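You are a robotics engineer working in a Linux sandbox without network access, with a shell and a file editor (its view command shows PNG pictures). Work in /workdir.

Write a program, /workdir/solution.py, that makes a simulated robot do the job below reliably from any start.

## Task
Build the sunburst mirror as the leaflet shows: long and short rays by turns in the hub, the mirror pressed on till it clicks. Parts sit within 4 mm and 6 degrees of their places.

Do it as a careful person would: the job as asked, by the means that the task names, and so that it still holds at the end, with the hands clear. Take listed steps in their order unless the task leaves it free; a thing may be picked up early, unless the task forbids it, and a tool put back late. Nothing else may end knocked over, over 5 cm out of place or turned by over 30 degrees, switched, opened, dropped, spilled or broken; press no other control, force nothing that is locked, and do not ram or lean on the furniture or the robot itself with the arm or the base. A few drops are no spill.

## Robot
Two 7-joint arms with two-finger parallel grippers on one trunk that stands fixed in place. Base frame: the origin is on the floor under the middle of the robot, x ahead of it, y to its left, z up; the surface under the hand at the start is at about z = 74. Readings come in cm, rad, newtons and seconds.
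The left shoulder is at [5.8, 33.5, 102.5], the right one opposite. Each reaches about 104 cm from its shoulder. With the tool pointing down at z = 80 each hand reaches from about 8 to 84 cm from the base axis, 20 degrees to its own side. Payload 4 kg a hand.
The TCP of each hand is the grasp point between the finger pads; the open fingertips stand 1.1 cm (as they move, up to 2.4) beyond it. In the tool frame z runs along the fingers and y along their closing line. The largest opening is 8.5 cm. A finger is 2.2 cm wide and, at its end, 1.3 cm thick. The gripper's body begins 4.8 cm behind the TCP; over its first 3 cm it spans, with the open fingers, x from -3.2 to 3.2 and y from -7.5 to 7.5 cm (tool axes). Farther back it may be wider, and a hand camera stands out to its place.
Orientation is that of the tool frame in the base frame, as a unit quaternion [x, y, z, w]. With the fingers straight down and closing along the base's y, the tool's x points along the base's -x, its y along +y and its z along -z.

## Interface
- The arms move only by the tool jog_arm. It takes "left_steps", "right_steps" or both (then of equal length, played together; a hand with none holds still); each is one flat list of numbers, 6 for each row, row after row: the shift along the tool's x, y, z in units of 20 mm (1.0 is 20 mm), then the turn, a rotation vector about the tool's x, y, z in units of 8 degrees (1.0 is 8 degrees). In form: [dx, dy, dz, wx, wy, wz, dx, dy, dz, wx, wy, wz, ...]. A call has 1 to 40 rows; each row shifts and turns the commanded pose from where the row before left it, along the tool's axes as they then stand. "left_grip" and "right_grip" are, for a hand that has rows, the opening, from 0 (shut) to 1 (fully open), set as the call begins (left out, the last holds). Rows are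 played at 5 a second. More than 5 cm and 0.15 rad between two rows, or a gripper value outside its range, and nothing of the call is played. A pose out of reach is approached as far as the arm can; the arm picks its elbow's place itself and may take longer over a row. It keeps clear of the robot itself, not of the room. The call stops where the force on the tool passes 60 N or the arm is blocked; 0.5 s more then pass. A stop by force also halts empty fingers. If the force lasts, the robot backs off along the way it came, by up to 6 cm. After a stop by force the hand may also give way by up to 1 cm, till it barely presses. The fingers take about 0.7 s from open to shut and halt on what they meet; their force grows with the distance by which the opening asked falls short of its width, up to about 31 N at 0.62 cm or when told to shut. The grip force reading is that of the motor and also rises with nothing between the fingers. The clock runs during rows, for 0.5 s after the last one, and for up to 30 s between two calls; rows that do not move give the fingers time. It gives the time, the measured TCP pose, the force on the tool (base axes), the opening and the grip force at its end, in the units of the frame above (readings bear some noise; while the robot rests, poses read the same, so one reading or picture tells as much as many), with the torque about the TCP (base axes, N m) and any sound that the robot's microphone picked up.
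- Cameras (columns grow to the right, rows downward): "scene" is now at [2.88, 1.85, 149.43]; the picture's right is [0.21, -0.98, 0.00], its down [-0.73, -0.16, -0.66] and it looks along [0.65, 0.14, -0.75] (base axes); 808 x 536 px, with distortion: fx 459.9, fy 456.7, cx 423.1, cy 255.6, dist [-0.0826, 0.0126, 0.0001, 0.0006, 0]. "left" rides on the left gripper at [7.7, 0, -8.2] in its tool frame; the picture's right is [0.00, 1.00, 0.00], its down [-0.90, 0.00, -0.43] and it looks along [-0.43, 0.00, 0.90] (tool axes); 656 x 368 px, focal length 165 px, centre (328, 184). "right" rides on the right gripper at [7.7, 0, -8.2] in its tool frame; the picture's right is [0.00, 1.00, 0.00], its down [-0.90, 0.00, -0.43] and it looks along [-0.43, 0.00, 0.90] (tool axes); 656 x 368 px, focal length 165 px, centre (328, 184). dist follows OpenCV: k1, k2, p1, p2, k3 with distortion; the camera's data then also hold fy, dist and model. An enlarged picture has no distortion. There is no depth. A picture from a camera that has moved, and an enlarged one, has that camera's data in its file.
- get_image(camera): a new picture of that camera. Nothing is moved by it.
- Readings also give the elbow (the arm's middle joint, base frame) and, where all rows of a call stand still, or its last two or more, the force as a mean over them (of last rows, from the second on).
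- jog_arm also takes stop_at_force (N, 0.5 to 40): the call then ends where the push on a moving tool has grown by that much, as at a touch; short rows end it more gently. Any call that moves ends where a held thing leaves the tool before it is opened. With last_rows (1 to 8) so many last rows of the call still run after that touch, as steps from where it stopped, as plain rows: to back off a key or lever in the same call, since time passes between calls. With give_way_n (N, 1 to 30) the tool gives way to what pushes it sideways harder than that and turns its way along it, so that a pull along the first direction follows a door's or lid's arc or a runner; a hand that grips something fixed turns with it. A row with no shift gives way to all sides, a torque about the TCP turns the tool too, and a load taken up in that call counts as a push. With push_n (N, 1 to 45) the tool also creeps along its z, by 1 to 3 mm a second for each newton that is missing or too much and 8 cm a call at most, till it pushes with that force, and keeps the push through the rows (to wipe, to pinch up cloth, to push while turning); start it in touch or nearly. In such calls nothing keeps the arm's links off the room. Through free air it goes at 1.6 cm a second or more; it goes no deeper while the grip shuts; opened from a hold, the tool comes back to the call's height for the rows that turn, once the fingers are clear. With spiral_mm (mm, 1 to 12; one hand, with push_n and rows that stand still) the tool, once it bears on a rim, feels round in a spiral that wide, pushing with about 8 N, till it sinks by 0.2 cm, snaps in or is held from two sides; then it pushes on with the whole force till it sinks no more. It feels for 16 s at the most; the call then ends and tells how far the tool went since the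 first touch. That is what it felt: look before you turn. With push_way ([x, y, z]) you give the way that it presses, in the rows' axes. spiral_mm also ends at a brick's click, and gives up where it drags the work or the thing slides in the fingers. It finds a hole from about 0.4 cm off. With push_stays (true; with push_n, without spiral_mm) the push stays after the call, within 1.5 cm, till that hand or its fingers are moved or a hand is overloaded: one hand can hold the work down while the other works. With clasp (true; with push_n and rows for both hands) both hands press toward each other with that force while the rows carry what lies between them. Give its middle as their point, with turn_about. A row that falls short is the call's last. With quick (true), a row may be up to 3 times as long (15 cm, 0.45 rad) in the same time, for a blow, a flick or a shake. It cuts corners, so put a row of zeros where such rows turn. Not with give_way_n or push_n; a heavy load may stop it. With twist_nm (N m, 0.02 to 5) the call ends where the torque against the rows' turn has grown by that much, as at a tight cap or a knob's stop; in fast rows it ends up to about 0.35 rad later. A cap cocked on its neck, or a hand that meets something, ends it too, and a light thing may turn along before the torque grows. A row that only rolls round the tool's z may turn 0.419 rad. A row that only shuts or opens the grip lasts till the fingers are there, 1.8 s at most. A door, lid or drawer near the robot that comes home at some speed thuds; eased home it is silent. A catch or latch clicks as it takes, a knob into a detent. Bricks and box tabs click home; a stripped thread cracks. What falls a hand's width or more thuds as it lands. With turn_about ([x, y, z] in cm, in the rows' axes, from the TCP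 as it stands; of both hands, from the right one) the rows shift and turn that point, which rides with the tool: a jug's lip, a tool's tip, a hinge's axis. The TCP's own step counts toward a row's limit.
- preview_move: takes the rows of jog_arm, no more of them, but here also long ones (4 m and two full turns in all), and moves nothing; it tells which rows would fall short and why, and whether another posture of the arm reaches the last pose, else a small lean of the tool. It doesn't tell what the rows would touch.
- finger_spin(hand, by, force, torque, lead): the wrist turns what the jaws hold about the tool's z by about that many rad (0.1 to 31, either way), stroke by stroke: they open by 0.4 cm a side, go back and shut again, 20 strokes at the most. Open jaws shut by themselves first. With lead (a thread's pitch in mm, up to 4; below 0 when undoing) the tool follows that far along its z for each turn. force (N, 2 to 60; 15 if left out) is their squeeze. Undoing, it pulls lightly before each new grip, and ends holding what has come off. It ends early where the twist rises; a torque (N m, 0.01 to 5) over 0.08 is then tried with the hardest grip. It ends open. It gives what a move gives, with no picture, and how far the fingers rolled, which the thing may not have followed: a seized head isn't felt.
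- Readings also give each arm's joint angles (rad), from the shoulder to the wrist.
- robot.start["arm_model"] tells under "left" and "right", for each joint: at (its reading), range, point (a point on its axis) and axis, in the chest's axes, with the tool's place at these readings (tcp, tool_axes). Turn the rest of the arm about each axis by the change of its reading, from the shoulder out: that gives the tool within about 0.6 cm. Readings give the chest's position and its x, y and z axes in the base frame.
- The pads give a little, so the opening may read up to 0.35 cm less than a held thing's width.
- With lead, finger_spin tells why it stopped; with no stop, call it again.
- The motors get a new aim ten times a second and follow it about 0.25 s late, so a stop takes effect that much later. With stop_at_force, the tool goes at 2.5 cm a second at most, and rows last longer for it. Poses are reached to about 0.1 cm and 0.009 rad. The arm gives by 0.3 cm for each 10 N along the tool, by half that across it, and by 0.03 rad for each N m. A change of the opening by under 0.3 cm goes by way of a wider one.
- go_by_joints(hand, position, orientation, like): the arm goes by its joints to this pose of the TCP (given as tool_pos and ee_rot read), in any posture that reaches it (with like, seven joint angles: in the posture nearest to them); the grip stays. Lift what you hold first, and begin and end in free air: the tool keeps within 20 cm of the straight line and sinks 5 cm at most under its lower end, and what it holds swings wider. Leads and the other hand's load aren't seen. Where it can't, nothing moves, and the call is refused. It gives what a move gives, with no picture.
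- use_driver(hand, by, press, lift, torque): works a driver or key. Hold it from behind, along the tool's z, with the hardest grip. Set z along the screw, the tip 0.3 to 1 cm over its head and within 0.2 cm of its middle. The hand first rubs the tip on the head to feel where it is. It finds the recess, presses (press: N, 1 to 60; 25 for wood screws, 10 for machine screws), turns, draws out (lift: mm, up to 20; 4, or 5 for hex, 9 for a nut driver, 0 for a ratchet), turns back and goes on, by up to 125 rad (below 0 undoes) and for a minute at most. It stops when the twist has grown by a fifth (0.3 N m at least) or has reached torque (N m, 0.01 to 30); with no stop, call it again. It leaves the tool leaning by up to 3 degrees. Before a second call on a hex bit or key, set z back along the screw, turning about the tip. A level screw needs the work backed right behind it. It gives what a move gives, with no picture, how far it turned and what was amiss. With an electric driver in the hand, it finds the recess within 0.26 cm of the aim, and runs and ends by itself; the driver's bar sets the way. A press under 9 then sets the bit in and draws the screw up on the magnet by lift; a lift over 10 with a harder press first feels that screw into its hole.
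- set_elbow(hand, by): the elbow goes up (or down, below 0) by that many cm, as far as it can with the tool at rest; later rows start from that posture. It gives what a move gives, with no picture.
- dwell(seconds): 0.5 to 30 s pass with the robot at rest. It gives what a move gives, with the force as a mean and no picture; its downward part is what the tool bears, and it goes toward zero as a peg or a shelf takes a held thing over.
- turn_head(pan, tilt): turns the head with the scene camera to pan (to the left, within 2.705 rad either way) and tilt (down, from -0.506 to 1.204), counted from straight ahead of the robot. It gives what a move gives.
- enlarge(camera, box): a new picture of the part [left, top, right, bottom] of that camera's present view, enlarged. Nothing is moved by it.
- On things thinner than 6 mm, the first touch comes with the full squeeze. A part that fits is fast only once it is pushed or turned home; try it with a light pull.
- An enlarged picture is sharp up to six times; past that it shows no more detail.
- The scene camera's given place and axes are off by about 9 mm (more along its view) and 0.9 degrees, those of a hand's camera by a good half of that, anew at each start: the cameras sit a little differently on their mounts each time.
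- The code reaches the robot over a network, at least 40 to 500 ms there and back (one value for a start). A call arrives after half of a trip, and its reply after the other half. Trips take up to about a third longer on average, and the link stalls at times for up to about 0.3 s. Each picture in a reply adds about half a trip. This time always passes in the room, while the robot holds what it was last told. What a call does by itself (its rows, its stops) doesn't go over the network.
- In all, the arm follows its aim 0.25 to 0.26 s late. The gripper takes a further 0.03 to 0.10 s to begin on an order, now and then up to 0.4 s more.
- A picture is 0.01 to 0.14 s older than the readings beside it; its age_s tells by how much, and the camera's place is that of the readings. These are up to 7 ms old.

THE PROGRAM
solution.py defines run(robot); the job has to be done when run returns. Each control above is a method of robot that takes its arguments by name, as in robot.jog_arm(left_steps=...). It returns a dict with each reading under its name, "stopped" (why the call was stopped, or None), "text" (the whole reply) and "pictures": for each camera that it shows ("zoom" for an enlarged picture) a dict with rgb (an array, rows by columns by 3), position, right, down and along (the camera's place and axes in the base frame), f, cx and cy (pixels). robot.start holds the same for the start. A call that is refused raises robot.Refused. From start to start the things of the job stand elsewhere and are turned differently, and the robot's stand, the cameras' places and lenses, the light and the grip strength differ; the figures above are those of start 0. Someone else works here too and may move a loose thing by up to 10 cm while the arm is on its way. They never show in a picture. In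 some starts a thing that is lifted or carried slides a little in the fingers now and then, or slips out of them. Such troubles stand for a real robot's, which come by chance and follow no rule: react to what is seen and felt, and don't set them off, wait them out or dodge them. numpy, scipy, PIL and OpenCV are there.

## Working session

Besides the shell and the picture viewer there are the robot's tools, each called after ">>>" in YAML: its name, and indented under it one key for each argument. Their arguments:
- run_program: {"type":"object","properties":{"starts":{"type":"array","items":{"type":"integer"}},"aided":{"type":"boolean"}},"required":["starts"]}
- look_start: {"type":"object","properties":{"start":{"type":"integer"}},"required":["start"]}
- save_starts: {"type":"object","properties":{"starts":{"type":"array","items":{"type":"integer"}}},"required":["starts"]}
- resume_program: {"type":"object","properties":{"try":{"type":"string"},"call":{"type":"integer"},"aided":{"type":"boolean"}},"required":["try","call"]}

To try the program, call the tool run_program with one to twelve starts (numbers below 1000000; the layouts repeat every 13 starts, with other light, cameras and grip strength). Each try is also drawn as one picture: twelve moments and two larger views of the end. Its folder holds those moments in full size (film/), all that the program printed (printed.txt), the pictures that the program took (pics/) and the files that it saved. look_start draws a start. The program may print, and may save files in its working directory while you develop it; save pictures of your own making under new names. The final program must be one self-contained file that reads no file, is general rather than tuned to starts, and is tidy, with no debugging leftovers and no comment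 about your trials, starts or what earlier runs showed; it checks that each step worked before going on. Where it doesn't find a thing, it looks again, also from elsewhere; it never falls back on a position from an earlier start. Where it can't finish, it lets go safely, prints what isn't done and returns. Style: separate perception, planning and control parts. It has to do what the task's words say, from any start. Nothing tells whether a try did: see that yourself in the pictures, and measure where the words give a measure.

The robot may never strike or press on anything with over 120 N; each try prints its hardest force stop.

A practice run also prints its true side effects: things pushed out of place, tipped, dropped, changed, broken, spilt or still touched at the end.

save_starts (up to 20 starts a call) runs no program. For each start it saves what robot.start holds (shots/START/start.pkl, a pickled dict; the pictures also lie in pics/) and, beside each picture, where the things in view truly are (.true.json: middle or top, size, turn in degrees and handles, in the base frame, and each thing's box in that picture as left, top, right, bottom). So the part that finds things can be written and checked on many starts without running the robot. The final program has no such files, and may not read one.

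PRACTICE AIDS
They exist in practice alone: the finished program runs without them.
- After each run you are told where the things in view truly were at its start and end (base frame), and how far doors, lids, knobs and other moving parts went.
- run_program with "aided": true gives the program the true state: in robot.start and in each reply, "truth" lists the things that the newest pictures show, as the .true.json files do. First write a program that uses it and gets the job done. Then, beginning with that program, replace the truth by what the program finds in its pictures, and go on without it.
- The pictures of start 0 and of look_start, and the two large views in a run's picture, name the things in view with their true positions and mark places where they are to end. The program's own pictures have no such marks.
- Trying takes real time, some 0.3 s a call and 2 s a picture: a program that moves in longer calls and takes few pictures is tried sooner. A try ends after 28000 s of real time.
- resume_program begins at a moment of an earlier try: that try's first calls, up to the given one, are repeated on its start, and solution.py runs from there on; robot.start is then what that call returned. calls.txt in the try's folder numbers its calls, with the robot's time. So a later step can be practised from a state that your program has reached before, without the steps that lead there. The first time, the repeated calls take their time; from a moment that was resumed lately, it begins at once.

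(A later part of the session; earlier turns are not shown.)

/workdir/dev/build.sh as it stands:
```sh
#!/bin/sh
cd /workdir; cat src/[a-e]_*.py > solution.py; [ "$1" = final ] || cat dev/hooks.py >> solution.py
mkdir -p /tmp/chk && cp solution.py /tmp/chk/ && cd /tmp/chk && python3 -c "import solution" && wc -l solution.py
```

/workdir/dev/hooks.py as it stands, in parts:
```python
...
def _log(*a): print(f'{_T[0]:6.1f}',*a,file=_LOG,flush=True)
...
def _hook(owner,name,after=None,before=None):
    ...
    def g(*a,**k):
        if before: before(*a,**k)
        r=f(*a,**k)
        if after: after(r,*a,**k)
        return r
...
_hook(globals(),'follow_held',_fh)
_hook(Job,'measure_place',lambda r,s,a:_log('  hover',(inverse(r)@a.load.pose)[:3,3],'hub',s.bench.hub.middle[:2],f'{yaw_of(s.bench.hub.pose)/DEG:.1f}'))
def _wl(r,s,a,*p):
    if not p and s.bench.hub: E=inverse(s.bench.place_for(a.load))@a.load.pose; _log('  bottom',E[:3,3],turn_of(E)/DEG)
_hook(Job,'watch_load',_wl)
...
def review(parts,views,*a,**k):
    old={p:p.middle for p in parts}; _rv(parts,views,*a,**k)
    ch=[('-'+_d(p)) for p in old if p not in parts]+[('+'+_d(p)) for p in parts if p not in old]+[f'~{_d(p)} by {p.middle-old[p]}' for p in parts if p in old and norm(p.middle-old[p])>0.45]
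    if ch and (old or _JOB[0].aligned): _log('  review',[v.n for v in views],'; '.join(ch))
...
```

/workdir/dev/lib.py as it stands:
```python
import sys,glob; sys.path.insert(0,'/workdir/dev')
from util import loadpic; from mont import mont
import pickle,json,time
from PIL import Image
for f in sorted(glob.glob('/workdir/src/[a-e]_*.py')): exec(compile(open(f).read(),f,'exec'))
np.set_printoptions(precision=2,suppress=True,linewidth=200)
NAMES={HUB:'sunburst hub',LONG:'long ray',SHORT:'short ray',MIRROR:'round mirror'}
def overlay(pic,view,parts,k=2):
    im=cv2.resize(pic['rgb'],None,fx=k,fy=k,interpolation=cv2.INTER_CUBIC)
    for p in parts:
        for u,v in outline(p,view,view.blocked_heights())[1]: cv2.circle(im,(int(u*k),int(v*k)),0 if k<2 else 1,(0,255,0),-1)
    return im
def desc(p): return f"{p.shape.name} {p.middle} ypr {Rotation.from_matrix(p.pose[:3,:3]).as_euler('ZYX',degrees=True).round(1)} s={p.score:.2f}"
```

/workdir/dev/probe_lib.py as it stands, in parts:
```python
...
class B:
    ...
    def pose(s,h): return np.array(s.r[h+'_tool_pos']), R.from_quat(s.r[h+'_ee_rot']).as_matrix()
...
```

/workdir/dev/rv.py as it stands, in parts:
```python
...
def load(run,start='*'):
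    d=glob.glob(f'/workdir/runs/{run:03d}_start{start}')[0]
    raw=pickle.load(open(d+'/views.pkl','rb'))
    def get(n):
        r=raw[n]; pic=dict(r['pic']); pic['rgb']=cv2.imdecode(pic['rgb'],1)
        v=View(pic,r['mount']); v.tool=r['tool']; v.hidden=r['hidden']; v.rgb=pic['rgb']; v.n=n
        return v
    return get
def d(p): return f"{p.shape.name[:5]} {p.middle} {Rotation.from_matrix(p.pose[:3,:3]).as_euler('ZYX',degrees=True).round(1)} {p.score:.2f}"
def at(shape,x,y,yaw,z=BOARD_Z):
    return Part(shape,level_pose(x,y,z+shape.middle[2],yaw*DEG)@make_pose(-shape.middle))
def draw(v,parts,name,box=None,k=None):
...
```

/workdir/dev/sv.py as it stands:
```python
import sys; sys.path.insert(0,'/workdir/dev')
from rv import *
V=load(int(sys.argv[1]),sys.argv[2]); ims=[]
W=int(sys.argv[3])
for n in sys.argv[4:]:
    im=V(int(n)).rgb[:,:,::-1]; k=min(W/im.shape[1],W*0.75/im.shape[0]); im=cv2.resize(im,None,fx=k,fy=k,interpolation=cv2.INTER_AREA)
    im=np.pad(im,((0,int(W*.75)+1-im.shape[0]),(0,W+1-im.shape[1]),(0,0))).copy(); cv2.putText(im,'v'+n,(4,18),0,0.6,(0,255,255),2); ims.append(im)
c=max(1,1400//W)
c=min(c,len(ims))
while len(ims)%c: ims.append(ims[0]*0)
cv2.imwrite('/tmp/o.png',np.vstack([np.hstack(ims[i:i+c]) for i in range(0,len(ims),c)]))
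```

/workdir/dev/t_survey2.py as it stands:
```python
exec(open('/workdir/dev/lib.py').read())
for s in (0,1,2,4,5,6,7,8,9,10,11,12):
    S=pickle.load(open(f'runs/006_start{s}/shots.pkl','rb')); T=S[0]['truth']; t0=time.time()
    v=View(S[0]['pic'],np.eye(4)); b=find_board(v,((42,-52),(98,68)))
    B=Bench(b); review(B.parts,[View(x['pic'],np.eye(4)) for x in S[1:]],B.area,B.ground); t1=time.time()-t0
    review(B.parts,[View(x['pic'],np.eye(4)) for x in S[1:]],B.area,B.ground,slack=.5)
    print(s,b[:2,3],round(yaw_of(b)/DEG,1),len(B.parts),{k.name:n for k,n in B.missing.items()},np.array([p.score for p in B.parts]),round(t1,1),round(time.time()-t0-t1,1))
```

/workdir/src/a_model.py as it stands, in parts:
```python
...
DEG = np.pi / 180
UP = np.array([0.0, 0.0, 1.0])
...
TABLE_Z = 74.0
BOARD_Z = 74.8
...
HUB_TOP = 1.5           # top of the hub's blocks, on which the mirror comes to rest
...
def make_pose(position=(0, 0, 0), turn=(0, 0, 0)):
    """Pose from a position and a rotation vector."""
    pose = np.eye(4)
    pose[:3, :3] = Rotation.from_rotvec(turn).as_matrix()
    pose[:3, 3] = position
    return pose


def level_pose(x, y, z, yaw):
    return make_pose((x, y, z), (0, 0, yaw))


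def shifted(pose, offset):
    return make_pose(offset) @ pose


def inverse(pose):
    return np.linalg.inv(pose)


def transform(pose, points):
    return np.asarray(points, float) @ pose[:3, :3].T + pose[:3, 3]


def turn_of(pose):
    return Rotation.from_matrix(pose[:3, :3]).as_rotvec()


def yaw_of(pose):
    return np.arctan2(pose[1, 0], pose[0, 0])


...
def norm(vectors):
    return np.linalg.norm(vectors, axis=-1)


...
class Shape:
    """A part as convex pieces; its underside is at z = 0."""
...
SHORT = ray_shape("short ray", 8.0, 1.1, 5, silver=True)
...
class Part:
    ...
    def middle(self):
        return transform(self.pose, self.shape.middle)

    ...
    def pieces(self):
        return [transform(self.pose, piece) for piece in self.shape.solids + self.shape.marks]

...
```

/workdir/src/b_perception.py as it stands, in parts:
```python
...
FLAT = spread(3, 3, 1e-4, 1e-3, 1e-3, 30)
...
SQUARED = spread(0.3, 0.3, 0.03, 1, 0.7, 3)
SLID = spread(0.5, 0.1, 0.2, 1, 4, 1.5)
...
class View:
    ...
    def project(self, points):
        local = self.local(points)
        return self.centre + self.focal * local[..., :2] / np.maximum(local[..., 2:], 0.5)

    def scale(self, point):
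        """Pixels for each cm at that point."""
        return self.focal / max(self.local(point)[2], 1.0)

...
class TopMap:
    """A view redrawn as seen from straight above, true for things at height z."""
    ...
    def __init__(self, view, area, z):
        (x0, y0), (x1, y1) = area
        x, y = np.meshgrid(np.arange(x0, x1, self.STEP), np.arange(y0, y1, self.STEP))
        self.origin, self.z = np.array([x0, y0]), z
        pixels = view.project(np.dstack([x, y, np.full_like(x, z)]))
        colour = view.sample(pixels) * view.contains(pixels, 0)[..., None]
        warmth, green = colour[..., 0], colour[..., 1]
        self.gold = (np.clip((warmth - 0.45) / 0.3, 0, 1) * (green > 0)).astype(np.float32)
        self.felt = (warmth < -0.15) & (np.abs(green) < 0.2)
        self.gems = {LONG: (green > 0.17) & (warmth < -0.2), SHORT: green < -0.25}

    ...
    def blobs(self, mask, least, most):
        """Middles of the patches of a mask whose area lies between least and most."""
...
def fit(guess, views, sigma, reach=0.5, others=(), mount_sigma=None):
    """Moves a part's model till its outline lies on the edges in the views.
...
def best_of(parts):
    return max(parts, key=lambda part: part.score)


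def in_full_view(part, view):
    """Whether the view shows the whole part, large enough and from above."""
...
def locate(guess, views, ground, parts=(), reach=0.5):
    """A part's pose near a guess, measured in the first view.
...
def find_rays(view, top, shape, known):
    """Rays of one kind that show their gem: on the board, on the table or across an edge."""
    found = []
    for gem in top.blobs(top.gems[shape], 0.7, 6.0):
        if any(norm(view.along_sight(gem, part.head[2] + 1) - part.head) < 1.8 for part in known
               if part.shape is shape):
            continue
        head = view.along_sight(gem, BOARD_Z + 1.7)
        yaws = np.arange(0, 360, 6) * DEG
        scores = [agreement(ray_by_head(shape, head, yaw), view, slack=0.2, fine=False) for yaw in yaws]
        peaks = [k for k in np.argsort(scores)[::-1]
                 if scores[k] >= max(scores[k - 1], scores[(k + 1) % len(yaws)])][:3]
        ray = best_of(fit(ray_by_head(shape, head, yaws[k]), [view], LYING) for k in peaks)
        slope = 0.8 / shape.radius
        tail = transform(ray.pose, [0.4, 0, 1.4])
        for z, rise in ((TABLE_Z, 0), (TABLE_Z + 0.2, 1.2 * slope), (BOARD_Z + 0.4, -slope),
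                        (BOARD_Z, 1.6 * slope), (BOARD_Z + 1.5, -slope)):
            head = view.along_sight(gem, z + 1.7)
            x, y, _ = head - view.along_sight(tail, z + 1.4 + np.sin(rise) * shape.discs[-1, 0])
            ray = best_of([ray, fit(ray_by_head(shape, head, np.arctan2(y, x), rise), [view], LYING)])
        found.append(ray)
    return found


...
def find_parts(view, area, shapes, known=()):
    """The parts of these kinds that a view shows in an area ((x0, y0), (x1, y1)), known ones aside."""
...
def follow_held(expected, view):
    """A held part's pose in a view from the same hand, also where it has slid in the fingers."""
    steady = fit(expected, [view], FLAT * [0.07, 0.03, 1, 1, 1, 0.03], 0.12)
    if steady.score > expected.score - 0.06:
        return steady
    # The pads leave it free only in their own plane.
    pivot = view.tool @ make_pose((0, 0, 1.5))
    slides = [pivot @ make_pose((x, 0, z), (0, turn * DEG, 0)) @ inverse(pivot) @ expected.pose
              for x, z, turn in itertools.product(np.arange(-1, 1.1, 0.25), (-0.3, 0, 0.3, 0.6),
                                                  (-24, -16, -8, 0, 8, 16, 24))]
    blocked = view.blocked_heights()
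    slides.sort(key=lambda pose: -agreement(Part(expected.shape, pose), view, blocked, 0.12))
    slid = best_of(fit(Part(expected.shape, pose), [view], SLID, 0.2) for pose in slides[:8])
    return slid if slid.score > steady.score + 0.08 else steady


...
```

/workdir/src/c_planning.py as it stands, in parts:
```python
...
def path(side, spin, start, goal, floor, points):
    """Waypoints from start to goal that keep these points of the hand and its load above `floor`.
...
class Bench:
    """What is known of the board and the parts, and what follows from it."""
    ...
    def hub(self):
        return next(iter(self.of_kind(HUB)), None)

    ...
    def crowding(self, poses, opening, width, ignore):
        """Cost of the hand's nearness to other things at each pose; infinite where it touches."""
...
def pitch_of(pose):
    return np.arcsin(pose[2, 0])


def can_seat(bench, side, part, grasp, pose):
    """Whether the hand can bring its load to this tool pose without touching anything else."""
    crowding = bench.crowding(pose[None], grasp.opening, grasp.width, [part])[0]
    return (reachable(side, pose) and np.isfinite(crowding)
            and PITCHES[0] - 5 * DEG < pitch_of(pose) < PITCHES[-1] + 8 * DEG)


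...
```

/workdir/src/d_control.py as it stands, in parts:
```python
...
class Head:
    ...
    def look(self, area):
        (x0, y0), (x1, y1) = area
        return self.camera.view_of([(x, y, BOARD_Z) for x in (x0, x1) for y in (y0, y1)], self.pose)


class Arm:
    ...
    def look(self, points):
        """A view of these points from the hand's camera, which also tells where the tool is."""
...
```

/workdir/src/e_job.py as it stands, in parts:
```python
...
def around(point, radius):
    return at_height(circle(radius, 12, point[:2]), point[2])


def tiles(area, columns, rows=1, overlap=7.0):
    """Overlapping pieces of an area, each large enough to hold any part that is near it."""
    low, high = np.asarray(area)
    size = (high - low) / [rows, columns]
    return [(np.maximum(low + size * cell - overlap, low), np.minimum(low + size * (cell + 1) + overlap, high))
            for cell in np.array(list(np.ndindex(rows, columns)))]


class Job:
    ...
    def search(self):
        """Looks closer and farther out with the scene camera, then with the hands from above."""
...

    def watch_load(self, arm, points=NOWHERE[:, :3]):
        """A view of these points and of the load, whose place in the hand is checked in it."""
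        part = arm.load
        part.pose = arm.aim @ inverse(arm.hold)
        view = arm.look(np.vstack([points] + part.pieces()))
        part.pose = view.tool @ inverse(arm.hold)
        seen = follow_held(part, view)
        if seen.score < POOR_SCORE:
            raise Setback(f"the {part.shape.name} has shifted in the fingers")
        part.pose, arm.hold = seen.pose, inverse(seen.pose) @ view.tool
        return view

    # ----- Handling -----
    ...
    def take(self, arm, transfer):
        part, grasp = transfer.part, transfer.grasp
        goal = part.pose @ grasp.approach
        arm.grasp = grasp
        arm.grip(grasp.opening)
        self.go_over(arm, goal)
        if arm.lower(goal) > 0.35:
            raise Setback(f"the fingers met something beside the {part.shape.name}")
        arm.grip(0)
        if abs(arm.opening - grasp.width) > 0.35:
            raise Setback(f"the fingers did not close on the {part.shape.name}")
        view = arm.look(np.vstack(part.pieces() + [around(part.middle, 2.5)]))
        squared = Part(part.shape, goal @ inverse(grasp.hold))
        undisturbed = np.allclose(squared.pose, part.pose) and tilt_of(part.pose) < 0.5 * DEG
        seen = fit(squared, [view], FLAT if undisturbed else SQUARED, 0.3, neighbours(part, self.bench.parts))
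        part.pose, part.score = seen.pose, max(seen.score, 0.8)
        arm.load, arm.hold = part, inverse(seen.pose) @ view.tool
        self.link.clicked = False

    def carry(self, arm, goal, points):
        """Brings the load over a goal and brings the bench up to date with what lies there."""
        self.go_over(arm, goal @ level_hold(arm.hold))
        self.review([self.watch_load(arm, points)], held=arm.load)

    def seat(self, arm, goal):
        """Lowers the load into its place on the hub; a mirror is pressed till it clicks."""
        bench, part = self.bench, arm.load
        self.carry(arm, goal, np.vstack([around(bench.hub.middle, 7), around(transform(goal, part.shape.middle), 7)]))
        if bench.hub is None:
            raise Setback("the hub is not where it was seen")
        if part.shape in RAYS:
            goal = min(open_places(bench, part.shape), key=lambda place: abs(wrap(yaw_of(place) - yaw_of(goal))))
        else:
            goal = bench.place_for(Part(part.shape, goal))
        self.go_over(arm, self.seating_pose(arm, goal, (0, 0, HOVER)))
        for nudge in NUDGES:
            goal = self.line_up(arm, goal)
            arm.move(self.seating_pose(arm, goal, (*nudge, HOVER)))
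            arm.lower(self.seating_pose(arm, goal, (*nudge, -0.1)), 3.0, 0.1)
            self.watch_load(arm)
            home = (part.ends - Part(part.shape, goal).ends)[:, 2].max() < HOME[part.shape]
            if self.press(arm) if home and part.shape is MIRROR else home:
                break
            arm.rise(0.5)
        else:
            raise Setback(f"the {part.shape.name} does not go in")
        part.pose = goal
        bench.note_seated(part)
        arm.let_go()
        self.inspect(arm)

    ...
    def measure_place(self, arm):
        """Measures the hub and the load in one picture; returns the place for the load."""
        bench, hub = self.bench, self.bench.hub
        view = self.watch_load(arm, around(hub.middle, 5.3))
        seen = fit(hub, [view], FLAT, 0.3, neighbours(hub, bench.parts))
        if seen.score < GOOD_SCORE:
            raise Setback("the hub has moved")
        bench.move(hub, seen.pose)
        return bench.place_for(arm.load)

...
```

```bash
cd /workdir && awk '$1>490 && $1<612' runs/014_start3/log.txt | grep -v 'held v[0-9]* 0.[0-9]* \[' | sed -E 's/ +/ /g' | cut -c1-150; python3 - <<'EOF'
import re,glob,numpy as np
np.set_printoptions(precision=2,suppress=True,linewidth=200)
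rows=[]
for f in sorted(glob.glob('/workdir/runs/014_*/log.txt')):
    for l in open(f):
        if 'PLAN' in l: k=l.split()[4]
        m=re.search(r'bottom \[(.*?)\]',l)
        if m: rows.append((k,*map(float,m.group(1).split())))
for k in ('long','short','mirro'):
    R=np.array([r[1:] for r in rows if r[0]==k]); ok=R[:,2]<0.4
    print(k,'in',ok.sum(),R[ok].mean(0),R[ok].std(0)); print(R[~ok].T)
EOF
```

```text
 498.6 review [68] ~short [ 53.63 -10.63 75.55] [-147. -3. 1.] 0.61 by [0.12 0.48 0.85]
 498.6 inspect v68 ['L 0.06 0 0.90', 'L 0.08 0 0.74', 'L 0.02 0 0.91', 'L 0.13 0 0.83']
 503.7 PLAN v71 left short [ 53.63 -10.63 75.55] [-147. -3. 1.] 0.75 -> seat [61.86 2.41 75.5 ] -129 cost 0.0 grasp [4.55 0. 2.67] x[-1. 0. 0.] roll 0
 513.8 review [71] ~short [ 53.83 -10.66 74.7 ] [-142. 0. 0.] 0.56 by [ 0.2 -0.03 -0.85]
 516.8 then left short [ 54.02 -10.42 75.33] [-141. 9. 0.] 0.56 -> seat [69.29 11.58 75.5 ] 51 cost 0.2 grasp [4.25 0. 2.85] x[-0.98 0. -0.21] roll 0.
 527.6 lower 0.00 () 
 530.5 took v73 1.4 short [ 53.97 -10.52 75.34] [-140. 8. 1.] 0.80 off [ 0.01 0.06 -0.15]
 538.1 held v74 0.82 SLID [ 0.25 0.08 -0.72] [-0.13 -0.27 -0.45]
 544.8 hover [-0.02 -0.03 1.45] hub [65.5 7. ] 5.8
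 549.6 lower 1.17 (3.0, 0.1) stop
 549.6 bottom [ 0. -0.03 1.16] [0.17 0.19 0.26]
 553.5 hover [ 0.06 -0.03 1.53] hub [65.51 7.02] 5.8
 558.1 lower 1.19 (3.0, 0.1) stop
 558.1 bottom [0.01 0.07 1.14] [-0.16 -0.15 -0.11]
 562.0 hover [-0.03 0.09 1.47] hub [65.49 6.98] 5.8
 566.7 lower 1.16 (3.0, 0.1) stop
 566.7 bottom [0.07 0.01 1.14] [ 0.18 0.21 -0.14]
 570.6 hover [-0.05 -0.12 1.44] hub [65.53 6.99] 5.9
 575.3 lower 1.20 (3.0, 0.1) stop
 575.3 bottom [-0.02 -0.04 1.15] [-0.17 -0.15 0.27]
 579.2 hover [ 0.05 -0.01 1.52] hub [65.5 7.01] 5.8
 584.0 lower 1.18 (3.0, 0.1) stop
 584.0 bottom [-0.01 0.02 1.15] [ 0.03 0.08 -0.06]
 588.0 hover [-0.05 0.04 1.52] hub [65.51 6.99] 5.8
 592.9 lower 1.16 (3.0, 0.1) stop
 592.9 bottom [ 0.01 -0.09 1.13] [ 0.01 0.08 -0.07]
 596.8 hover [-0.08 0.12 1.52] hub [65.52 7. ] 5.8
 602.5 lower 0.59 (3.0, 0.1) stop
 602.5 bottom [ 0.24 -0.01 0.57] [ 0.02 0.02 -0.03]
 606.4 hover [-0.03 -0. 1.6 ] hub [65.51 6.99] 5.8
 611.4 lower 1.19 (3.0, 0.1) stop
 611.4 bottom [-0.15 -0.03 1.14] [ 0.03 0.07 -0.06]
long in 15 [-0.   -0.    0.04] [0.05 0.04 0.05]
[[ 0.08  0.   -0.15 -0.07]
 [ 0.04  0.04  0.08 -0.03]
 [ 0.91  0.43  1.23  0.94]]
short in 16 [ 0.01 -0.    0.04] [0.07 0.04 0.09]
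[[ 0.    0.01  0.07 -0.02 -0.01  0.01  0.24 -0.15  0.16  0.1  -0.08  0.15  0.03  0.08 -0.1   0.11  0.07 -0.04  0.07]
 [-0.03  0.07  0.01 -0.04  0.02 -0.09 -0.01 -0.03 -0.06 -0.09  0.03 -0.05 -0.05 -0.    0.02  0.07 -0.07  0.02  0.05]
 [ 1.16  1.14  1.14  1.15  1.15  1.13  0.57  1.14  0.87  0.91  0.94  1.09  1.16  1.1   1.18  1.1   1.12  0.93  0.98]]
mirro in 4 [ 0.02 -0.03  0.08] [0.01 0.04 0.01]
[]
```

```bash
cd /workdir && python3 dev/sv.py 14 3 460 71 72 73 74 75 76 88 90 91
```

```text
(no output)
```

View /tmp/o.png

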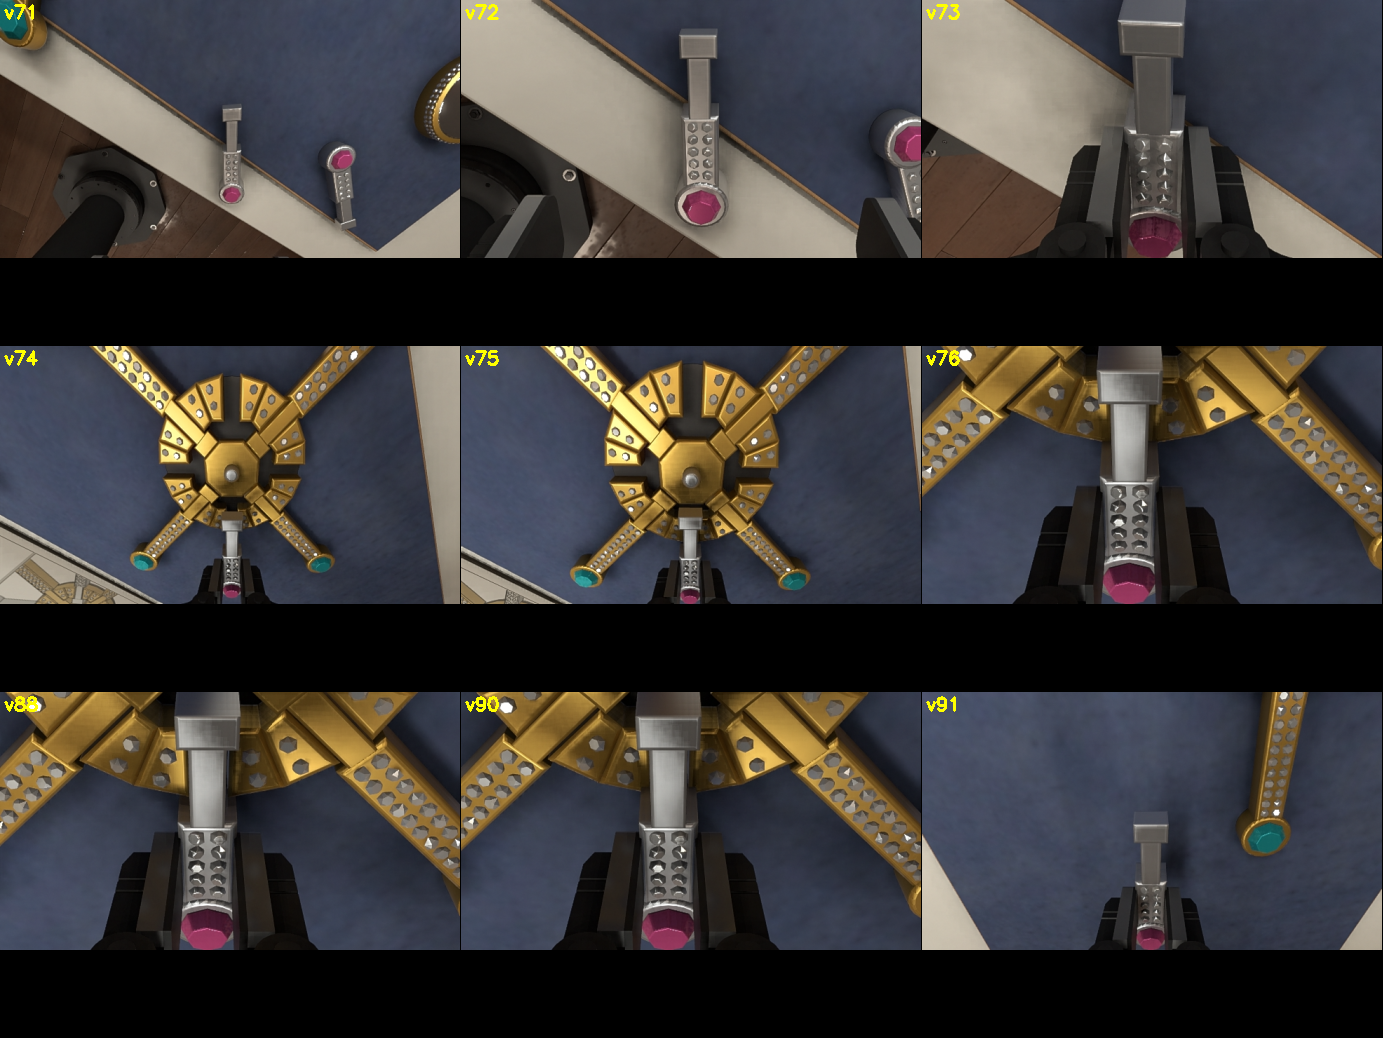

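```bash
cd /workdir && cat > /tmp/a.py <<'EOF'
import sys; sys.path.insert(0,'/workdir/dev')
from rv import *
V=load(14,3)
p=Part(SHORT,make_pose([53.97,-10.52,75.34])@make_pose(turn=Rotation.from_euler('ZYX',[-140,8,1],degrees=True).as_rotvec())@make_pose(-SHORT.middle))
v=V(73); p=fit(p,[v],SQUARED,0.15); print(d(p)); hold=inverse(p.pose)@v.tool; print(hold[:3,3],pitch_of(hold)/DEG)
ims=[draw(v,[p],None,None,1)]
f=fit(p,[v],SLID,0.2); print('free',d(f),(inverse(p.pose)@f.pose)[:3,3])
for n in (74,76,88):
    v=V(n); e=Part(SHORT,v.tool@inverse(hold),0.8)
    s=fit(e,[v],FLAT*[0.07,0.03,1,1,1,0.03],0.12); r=follow_held(e,v); f=fit(e,[v],SLID,0.2)
    for q in (s,r,f):
        E=inverse(e.pose)@q.pose; print(n,round(q.score,2),E[:3,3],turn_of(E)/DEG,'tail',transform(q.pose,[0.4,0,1.4]),'pitch',round(-pitch_of(q.pose)/DEG,1))
    if n==76: ims.append(draw(v,[s,r],None,None,1))
    print(v.scale(e.middle))
H=max(i.shape[0] for i in ims)
cv2.imwrite('/tmp/o.png',cv2.resize(np.hstack([np.pad(i[:,150:-150],((0,H-i.shape[0]),(0,4),(0,0))) for i in ims]),None,fx=2,fy=2,interpolation=cv2.INTER_CUBIC))
EOF
python3 /tmp/a.py
```

```text
short [ 53.98 -10.53  75.36] [-140.4    7.8    1.5] 0.62
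[4.22 0.08 2.98] -10.530277017777305
free short [ 54.06 -10.47  75.49] [-140.3    8.6    2.1] 0.63 [-0.13  0.02  0.17]
74 0.58 [-0.01  0.04  0.  ] [-0.   -0.   -0.11] tail [66.97  8.81 79.53] pitch -0.5
74 0.81 [ 0.25  0.07 -0.71] [-0.15 -0.06 -0.48] tail [67.11  9.05 78.82] pitch -0.6
74 0.72 [ 0.1   0.08 -0.32] [-0.04 -3.23 -0.59] tail [66.96  8.87 79.23] pitch -3.7
18.907425863516384
76 0.64 [ 0.02  0.1  -0.  ] [ 0.   -0.   -0.99] tail [66.84  8.6  78.08] pitch 0.3
76 0.84 [-0.03  0.1  -0.3 ] [-0.04  2.66 -0.64] tail [66.85  8.61 77.76] pitch 3.0
76 0.75 [ 0.15  0.11 -0.31] [ 0.17 -2.82 -0.95] tail [66.87  8.65 77.79] pitch -2.5
56.9611244535357
88 0.66 [ 0.01  0.11 -0.  ] [ 0.   -0.   -1.03] tail [66.97  8.79 77.5 ] pitch 0.1
88 0.82 [-0.11  0.1  -0.2 ] [ 0.01  3.04 -0.5 ] tail [66.95  8.75 77.27] pitch 3.2
88 0.74 [ 0.06  0.11 -0.18] [ 0.13 -2.16 -0.68] tail [66.97  8.79 77.33] pitch -2.0
56.9611244535357
```

View /tmp/o.png

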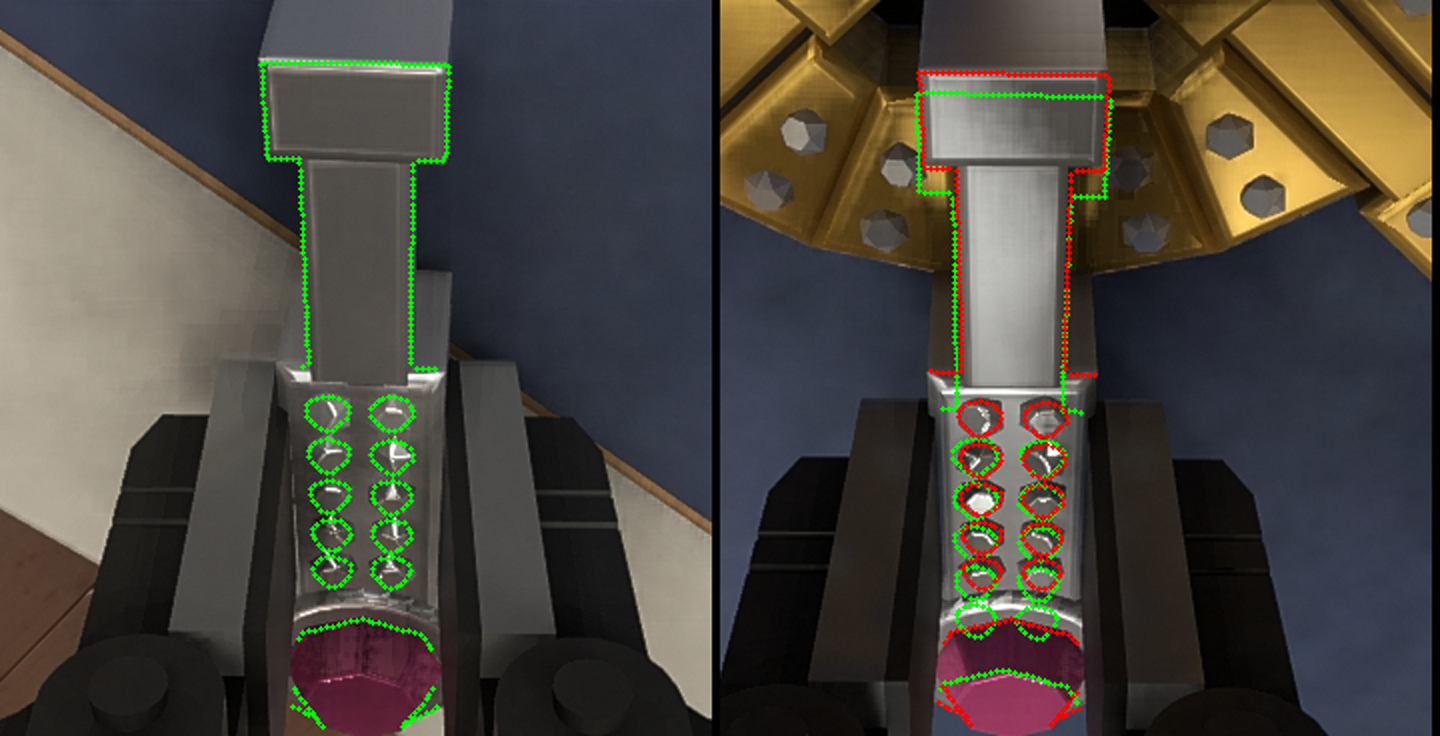

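```bash
cd /workdir && cat > dev/ed.py <<'EOF'
class F:
    def __init__(s,n):
        import glob; s.p=glob.glob(f'/workdir/src/{n}_*.py')[0] if len(n)==1 else n; s.t=open(s.p).read()
    def sub(s,old,new,n=1):
        assert s.t.count(old)==n or (n==0 and s.t.count(old)),(old,s.t.count(old)); s.t=s.t.replace(old,new); return s
    def between(s,start,end,new):
        i=s.t.index(start); j=s.t.index(end,i); s.t=s.t[:i]+new+s.t[j:]; return s
    def __enter__(s): return s
    def __exit__(s,*e):
        if not e[0]: open(s.p,'w').write(s.t)
EOF
cat > /tmp/b.py <<'EOF'
import sys; sys.path.insert(0,'/workdir/dev')
from rv import *
B=Bench(level_pose(69.5,9.5,BOARD_Z,0))
V=load(14,3); g=at(SHORT,54,-10.4,-141)
for ns in ((72,71),(71,),(68,),(69,),(70,)):
    vs=[V(n) for n in ns]
    if in_full_view(g,vs[0]): print(ns,d(locate(g,vs,B.ground)),[d(p) for p in find_parts(vs[0],((45,-20),(62,0)),[SHORT]) if norm(p.middle-g.middle)<3])
V=load(14,1); g=at(SHORT,53,-1.5,99,TABLE_Z)
for n in range(0,60):
    v=V(n)
    if in_full_view(g,v) and (n<24 or v.tool is not None): print(n,d(locate(g,[v],B.ground)),[d(p) for p in find_parts(v,((45,-10),(62,8)),[SHORT]) if norm(p.middle-g.middle)<3])
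EOF
python3 /tmp/b.py; python3 - <<'EOF'
import sys; sys.path.insert(0,'/workdir/dev')
from ed import F
with F('a') as f:
    f.sub('''    solids: list
    bright: list        # the pieces whose joint silhouette stands out in a picture
''','''    solids: list        # pieces that make up its silhouette
''')
    f.sub("half of its greatest extent\n","half of its greatest extent\n    silver: bool = False\n")
    f.sub('solids, solids, [peg]','solids, [peg]')
    f.between("    # Silver walls","\n\ndef mirror_shape",'''    return Shape(name, solids, [gem], stones + ([] if silver else tops),
                 np.array([length / 2, 0, 0.7]), np.array(discs), length / 2, silver)
''')
    f.sub('[frame], [frame], [glass]','[frame], [glass]')
with F('b') as f:
    f.sub('''    pieces = [transform(part.pose, piece)
              for piece in shape.bright + shape.marks + (shape.stones if close else [])]
''','''    pieces = [transform(part.pose, piece)
              for piece in shape.solids + shape.marks + (shape.stones if close else [])]
    for index, solid in enumerate(shape.solids):
        # Silver walls mirror the felt, so that over the board only the top faces show.
        if shape.silver and pieces[index][:, 2].min() > BOARD_Z - 0.3:
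            pieces[index] = pieces[index][solid[:, 2] > 1]
''')
    f.sub('len(shape.bright)','len(shape.solids)',2)
EOF
echo; python3 /tmp/b.py
```

```text
(72, 71) short [ 54.04 -10.42  75.38] [-140.7    9.9    2.1] 0.69 ['short [ 54.13 -10.31  75.77] [-140.4   13.2    1.8] 0.70']
(71,) short [ 53.89 -10.67  74.7 ] [-141.4    0.     0. ] 0.55 ['short [ 53.94 -10.64  74.71] [-140.9    4.1    0.9] 0.60']
(68,) short [ 54.06 -10.44  75.36] [-141.     8.9    1.6] 0.89 ['short [ 54.11 -10.23  75.62] [-140.4   10.     1.6] 0.88']
(69,) short [ 54.69 -10.36  74.7 ] [-145.3    0.    -0. ] 0.75 ['short [ 54.02 -10.3   75.5 ] [-139.9   10.6   -1.1] 0.87']
1 short [53.29 -1.96 74.7 ] [99.2  0.  -0. ] 0.71 []
3 short [53.11 -1.52 74.7 ] [99.6 -0.  -0. ] 0.63 ['short [53.09 -1.63 74.56] [99.5  0.  -0.1] 0.64']
8 short [53.29 -1.98 74.7 ] [99.5  0.  -0. ] 0.80 []
15 short [53.29 -1.98 74.7 ] [99.5  0.  -0. ] 0.80 []
18 short [53.01 -1.54 74.7 ] [98.  0.  0.] 0.79 []
22 short [53.01 -1.53 74.7 ] [98.1 -0.   0. ] 0.76 ['short [53.02 -1.53 74.65] [98.   0.2  1.4] 0.77']
29 short [53.11 -1.49 74.7 ] [99.6 -0.  -0. ] 0.66 ['short [53.09 -1.63 74.51] [99.7  0.4 -0.3] 0.65']
38 short [53.09 -1.47 74.7 ] [99.6 -0.  -0. ] 0.66 ['short [53.06 -1.63 74.5 ] [99.5  0.2 -0.4] 0.68']
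47 short [53.09 -1.47 74.7 ] [99.6 -0.  -0. ] 0.63 ['short [53.06 -1.63 74.5 ] [99.6  0.2 -0.3] 0.66']
56 short [53.09 -1.49 74.7 ] [99.6 -0.  -0. ] 0.65 ['short [53.07 -1.64 74.51] [99.6  0.3 -0.4] 0.66']

(72, 71) short [ 54.07 -10.47  75.4 ] [-140.6    9.4    6.7] 0.68 ['short [ 54.14 -10.31  75.82] [-140.4   13.5    3.2] 0.68']
(71,) short [ 54.03 -10.46  75.42] [-140.7    7.3    4.9] 0.54 ['short [ 53.86 -10.82  74.43] [-141.1    5.1    5. ] 0.69']
(68,) short [ 54.08 -10.43  75.37] [-141.2    9.1    3.5] 0.78 ['short [54.25 -9.59 76.42] [-139.2   12.2    1. ] 0.83']
(69,) short [ 54.14 -10.24  75.48] [-144.     1.9   -1.3] 0.76 ['short [ 53.56 -10.11  76.26] [-137.9   14.6   -1.5] 0.81']
1 short [53.3  -1.99 74.7 ] [99.7  0.   0. ] 0.57 []
3 short [53.11 -1.49 74.7 ] [99.5  0.  -0. ] 0.49 ['short [53.2  -1.08 75.28] [99.2 -1.7 -0.6] 0.59']
8 short [53.3 -2.  74.7] [99.8  0.   0. ] 0.59 []
15 short [53.3 -2.  74.7] [99.8  0.   0. ] 0.59 []
18 short [53.01 -1.52 74.7 ] [98.4 -0.   0. ] 0.62 []
22 short [52.99 -1.52 74.7 ] [98.6 -0.   0. ] 0.64 ['short [52.5  -1.47 75.42] [98.8 -1.1  1.8] 0.75']
29 short [53.12 -1.47 74.7 ] [99.5  0.  -0. ] 0.49 []
38 short [53.1  -1.45 74.7 ] [99.4  0.  -0. ] 0.50 []
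47 short [53.11 -1.45 74.7 ] [99.9  0.  -0. ] 0.48 []
56 short [53.11 -1.47 74.7 ] [99.5  0.  -0. ] 0.50 []
```

```bash
cd /workdir && python3 - <<'EOF'
import sys; sys.path.insert(0,'/workdir/dev')
from ed import F
with F('b') as f:
    f.between('''    pieces = [transform(part.pose, piece)
              for piece in shape.solids''','''    points, normals, is_solid = [], [], []''','''    # Silver walls mirror what they stand on, so that only the top faces show.
    solids = [solid[solid[:, 2] > 1] if shape.silver else solid for solid in shape.solids]
    pieces = [transform(part.pose, piece) for piece in solids + shape.marks + (shape.stones if close else [])]
''')
EOF
cat > /tmp/a.py <<'EOF'
import sys; sys.path.insert(0,'/workdir/dev')
from rv import *
B=Bench(level_pose(69.5,9.5,BOARD_Z,0))
V=load(14,1); g=at(SHORT,53,-1.5,99,TABLE_Z); ims=[]
for n in (8,18,29):
    v=V(n); top=TopMap(v,((45,-10),(62,8)),BOARD_Z+HUB_TOP); print(n,top.blobs(top.gems[SHORT],0.1,60))
    r=[p for p in find_rays(v,top,SHORT,[]) if norm(p.middle-g.middle)<7]; print([ (d(p),in_full_view(p,v)) for p in r])
    c=v.project(g.middle); q=7*v.scale(g.middle)
    ims.append(cv2.resize(draw(v,r,None,(c[0]-q,c[1]-q,c[0]+q,c[1]+q),4),(460,460)))
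V=load(14,3); v=V(71); g=at(SHORT,54,-10.4,-141); c=v.project(g.middle); q=7*v.scale(g.middle)
ims.append(cv2.resize(draw(v,[locate(g,[V(72),v],B.ground)],None,(c[0]-q,c[1]-q,c[0]+q,c[1]+q),4),(460,460)))
cv2.imwrite('/tmp/o.png',np.vstack([np.hstack(ims[:2]),np.hstack(ims[2:])]))
EOF
python3 /tmp/a.py
```

```text
8 [array([51.97,  0.91, 76.3 ]), array([59.23, -7.09, 76.3 ])]
[]
18 [array([51.73,  1.38, 76.3 ]), array([58.79, -6.68, 76.3 ])]
[]
29 [array([52.85,  1.9 , 76.3 ])]
[('short [53.09 -1.63 74.51] [99.7  0.4 -0.3] 0.65', np.True_)]
```

View /tmp/o.png

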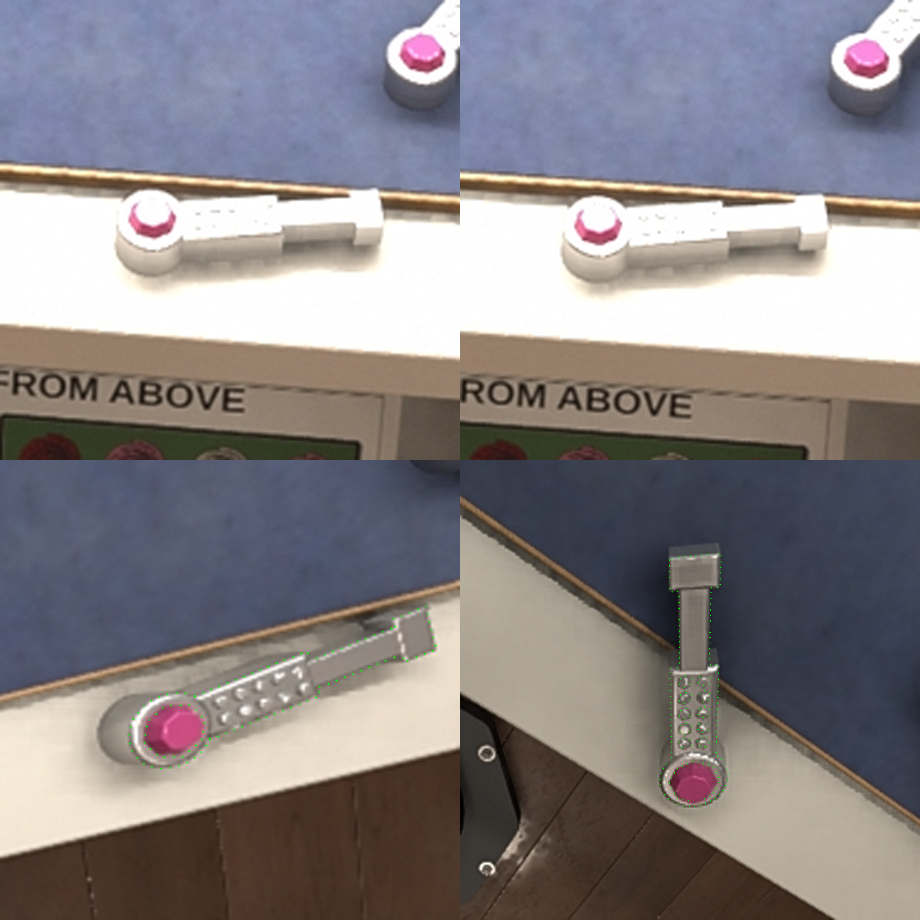

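```bash
cd /workdir && cat > /tmp/a.py <<'EOF'
import sys; sys.path.insert(0,'/workdir/dev')
from rv import *
B=Bench(level_pose(69.5,9.5,BOARD_Z,0))
V=load(14,1); g=at(SHORT,53,-1.5,99,TABLE_Z); ims=[]
for n in (8,18):
    v=V(n); top=TopMap(v,((49,-3),(56,5)),BOARD_Z+HUB_TOP)
    print([(a,len(top.blobs(top.gems[SHORT],a,60))) for a in (0.2,0.4,0.7,1,1.5)])
    c=v.project(g.head+[0,0,1.1]).astype(int); print(v.colour[c[1]-10:c[1]+11:2,c[0]-10:c[0]+11:2,1])
    print(v.rgb[c[1]+6,c[0]])
EOF
python3 /tmp/a.py
```

```text
[(0.2, 1), (0.4, 1), (0.7, 0), (1, 0), (1.5, 0)]
[[ 0.    0.    0.   -0.01 -0.02 -0.01 -0.01 -0.   -0.   -0.   -0.01]
 [ 0.01  0.01  0.01 -0.   -0.   -0.    0.   -0.   -0.   -0.   -0.  ]
 [ 0.01  0.01  0.   -0.   -0.01 -0.02 -0.01 -0.   -0.01 -0.   -0.  ]
 [-0.    0.01  0.   -0.   -0.11 -0.1  -0.01  0.   -0.   -0.   -0.  ]
 [ 0.    0.01  0.   -0.01 -0.2  -0.06 -0.01  0.   -0.   -0.   -0.  ]
 [ 0.    0.01 -0.   -0.04 -0.34 -0.16 -0.01 -0.   -0.   -0.   -0.  ]
 [ 0.    0.    0.   -0.06 -0.38 -0.38 -0.1  -0.04 -0.01 -0.03 -0.05]
 [ 0.    0.    0.   -0.01 -0.2  -0.44 -0.52 -0.37 -0.25 -0.3  -0.48]
 [ 0.    0.    0.01  0.   -0.03 -0.29 -0.46 -0.5  -0.52 -0.52 -0.46]
 [ 0.01  0.01  0.01  0.   -0.   -0.02 -0.09 -0.18 -0.32 -0.29 -0.11]
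 [ 0.01  0.01  0.01  0.    0.    0.   -0.   -0.   -0.02 -0.01  0.  ]]
[177  98 119]
[(0.2, 1), (0.4, 1), (0.7, 0), (1, 0), (1.5, 0)]
[[-0.01 -0.   -0.01 -0.02 -0.01 -0.01 -0.02 -0.01 -0.01 -0.    0.  ]
 [-0.01 -0.   -0.   -0.   -0.   -0.   -0.   -0.01 -0.01 -0.01 -0.01]
 [-0.   -0.   -0.   -0.   -0.   -0.   -0.   -0.   -0.   -0.   -0.01]
 [-0.   -0.02 -0.02 -0.   -0.   -0.   -0.   -0.02 -0.02 -0.   -0.  ]
 [-0.03 -0.18 -0.03 -0.   -0.    0.    0.   -0.01 -0.04 -0.02 -0.  ]
 [-0.06 -0.22 -0.02  0.    0.   -0.   -0.   -0.   -0.03 -0.1  -0.  ]
 [-0.2  -0.39 -0.06 -0.01 -0.   -0.   -0.   -0.01 -0.07 -0.3  -0.03]
 [-0.22 -0.45 -0.28 -0.06 -0.03 -0.01 -0.03 -0.11 -0.34 -0.35 -0.03]
 [-0.06 -0.38 -0.5  -0.51 -0.35 -0.24 -0.36 -0.52 -0.5  -0.2  -0.01]
 [-0.01 -0.16 -0.46 -0.51 -0.52 -0.53 -0.53 -0.48 -0.38 -0.06 -0.  ]
 [-0.   -0.01 -0.1  -0.19 -0.32 -0.37 -0.31 -0.13 -0.03 -0.    0.  ]]
[247 169 196]
```

```bash
cd /workdir && python3 - <<'EOF'
import sys; sys.path.insert(0,'/workdir/dev')
from ed import F
with F('b') as f:
    f.sub("SHORT: green < -0.25","SHORT: green < -0.2")
    f.sub("top.gems[shape], 0.7, 6.0","top.gems[shape], 0.25, 6.0")
    f.sub('''    slid = best_of(fit(Part(expected.shape, pose), [view], SLID, 0.2) for pose in slides[:8])
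''','''    slid = best_of(fit(Part(expected.shape, pose), [view], SLID, 0.2) for pose in slides[:8])
    slid = best_of([slid, fit(slid, [view], SLID, 0.1)])
''')
with F('c') as f:
    f.sub("bench.crowding(pose[None],","bench.crowding(shifted(pose, 0.4 * UP)[None],")
with F('e') as f:
    f.between("    def watch_load(","        seen = follow_held",'''    def watch_load(self, arm):
        """Checks in a close view how the load lies in the hand."""
        part = arm.load
        part.pose = arm.aim @ inverse(arm.hold)
        view = arm.look(np.vstack([around(end, 1.3) for end in part.ends] + part.pieces()))
        part.pose = view.tool @ inverse(arm.hold)
''')
    f.sub('''inverse(seen.pose) @ view.tool
        return view
''','''inverse(seen.pose) @ view.tool
''')
    f.sub('''        self.review([self.watch_load(arm, points)], held=arm.load)''','''        self.watch_load(arm)
        self.review([arm.look(points)], held=arm.load)''')
    f.sub('''"""Measures the hub and the load in one picture; returns the place for the load."""''','''"""Measures the load and the hub from one spot; returns the place for the load."""''')
    f.sub('''        view = self.watch_load(arm, around(hub.middle, 5.3))
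        seen = fit(hub, [view],''','''        self.watch_load(arm)
        seen = fit(hub, [arm.look(around(hub.middle, 5.3))],''')
    f.sub("view = arm.look(np.vstack(part.pieces() + [around(part.middle, 2.5)]))","view = arm.look(close_up(part))")
    f.sub("arm.look(np.vstack([around(end, 1.3) for end in part.ends] + part.pieces()))","arm.look(close_up(part))")
    f.sub("def tiles(",'''def close_up(part):
    """Points that frame a part, with room for it to have slid."""
    return np.vstack([around(end, 1.0) for end in part.ends] + part.pieces())


def tiles(''')
with F('/workdir/dev/hooks.py') as f:
    f.sub("    if not p and s.bench.hub:","    if s.bench.hub and __import__('sys')._getframe(2).f_code.co_name=='seat':")
    f.sub("_hook(Job,'measure_place',lambda r,s,a:_log('  hover',(inverse(r)@a.load.pose)[:3,3],'hub',s.bench.hub.middle[:2],f'{yaw_of(s.bench.hub.pose)/DEG:.1f}'))","_hook(Job,'measure_place',lambda r,s,a:_log('  hover',(inverse(r)@a.load.pose)[:3,3],'hub',s.bench.hub.middle[:2],f'{yaw_of(s.bench.hub.pose)/DEG:.1f}'))")
EOF
python3 /tmp/b.py | tail -10; python3 dev/t_survey2.py; dev/build.sh
```

```text
1 short [53.29 -1.96 74.7 ] [99.2  0.  -0. ] 0.71 []
3 short [53.11 -1.52 74.7 ] [99.6 -0.  -0. ] 0.63 ['short [53.09 -1.63 74.56] [99.5  0.  -0.1] 0.64']
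8 short [53.29 -1.98 74.7 ] [99.5  0.  -0. ] 0.80 ['short [53.28 -2.   74.72] [98.7  1.2 -0.3] 0.81']
15 short [53.29 -1.98 74.7 ] [99.5  0.  -0. ] 0.80 []
18 short [53.01 -1.54 74.7 ] [98.  0.  0.] 0.79 ['short [53.02 -1.54 74.68] [97.9  0.2  0.3] 0.79']
22 short [53.01 -1.53 74.7 ] [98.1 -0.   0. ] 0.76 ['short [53.02 -1.53 74.65] [98.   0.2  1.4] 0.77']
29 short [53.11 -1.49 74.7 ] [99.6 -0.  -0. ] 0.66 ['short [53.09 -1.63 74.51] [99.7  0.4 -0.4] 0.65']
38 short [53.09 -1.47 74.7 ] [99.6 -0.  -0. ] 0.66 ['short [53.06 -1.63 74.5 ] [99.5  0.2 -0.4] 0.67']
47 short [53.09 -1.47 74.7 ] [99.6 -0.  -0. ] 0.63 ['short [53.06 -1.63 74.5 ] [99.6  0.2 -0.3] 0.66']
56 short [53.09 -1.49 74.7 ] [99.6 -0.  -0. ] 0.65 ['short [53.07 -1.64 74.51] [99.6  0.3 -0.5] 0.65']
0 [71.17 14.12] 0.9 13 {} [0.97 0.97 0.93 0.8  0.81 0.9  0.89 0.89 0.91 0.84 0.6  0.61 0.56] 10.3 6.3
1 [69.57  9.13] 1.5 10 {} [0.92 0.88 0.9  0.82 0.72 0.88 0.89 0.88 0.78 0.88] 13.1 6.9
2 [72.94  0.69] 0.7 10 {} [0.85 0.92 0.93 0.91 0.74 0.82 0.77 0.92 0.84 0.82] 7.9 4.3
4 [68.42  8.91] 0.7 14 {} [0.97 0.91 0.87 0.91 0.82 0.9  0.91 0.9  0.9  0.86 0.56 0.6  0.57 0.57] 11.3 3.7
5 [68.31 16.56] 0.0 12 {} [0.94 0.93 0.88 0.84 0.64 0.58 0.89 0.85 0.82 0.83 0.7  0.87] 9.2 5.1
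6 [69.3   9.71] -0.8 17 {} [0.55 0.97 0.97 0.97 0.9  0.71 0.67 0.58 0.83 0.92 0.92 0.93 0.92 0.88 0.64 0.6  0.45] 10.8 4.2
7 [69.02 11.24] -4.3 12 {} [0.93 0.92 0.91 0.71 0.6  0.58 0.82 0.87 0.88 0.88 0.88 0.86] 11.2 5.3
8 [67.12 18.12] 0.0 15 {} [0.91 0.91 0.89 0.85 0.66 0.85 0.85 0.77 0.81 0.87 0.68 0.6  0.82 0.48 0.57] 14.1 7.6
9 [71.12  4.19] 0.0 16 {} [0.6  0.98 0.98 0.97 0.76 0.64 0.62 0.83 0.88 0.92 0.93 0.93 0.92 0.58 0.63 0.58] 12.3 5.8
10 [68.73  1.42] 0.4 12 {} [0.97 0.96 0.87 0.74 0.62 0.85 0.9  0.88 0.87 0.82 0.8  0.54] 7.4 3.0
11 [71.53 12.03] -0.8 13 {} [0.97 0.98 0.92 0.87 0.81 0.91 0.92 0.9  0.85 0.56 0.67 0.66 0.84] 9.7 3.4
12 [71.62  0.  ] 0.0 11 {} [0.86 0.97 0.97 0.98 0.95 0.85 0.85 0.91 0.93 0.91 0.55] 8.5 6.9
1844 solution.py
```

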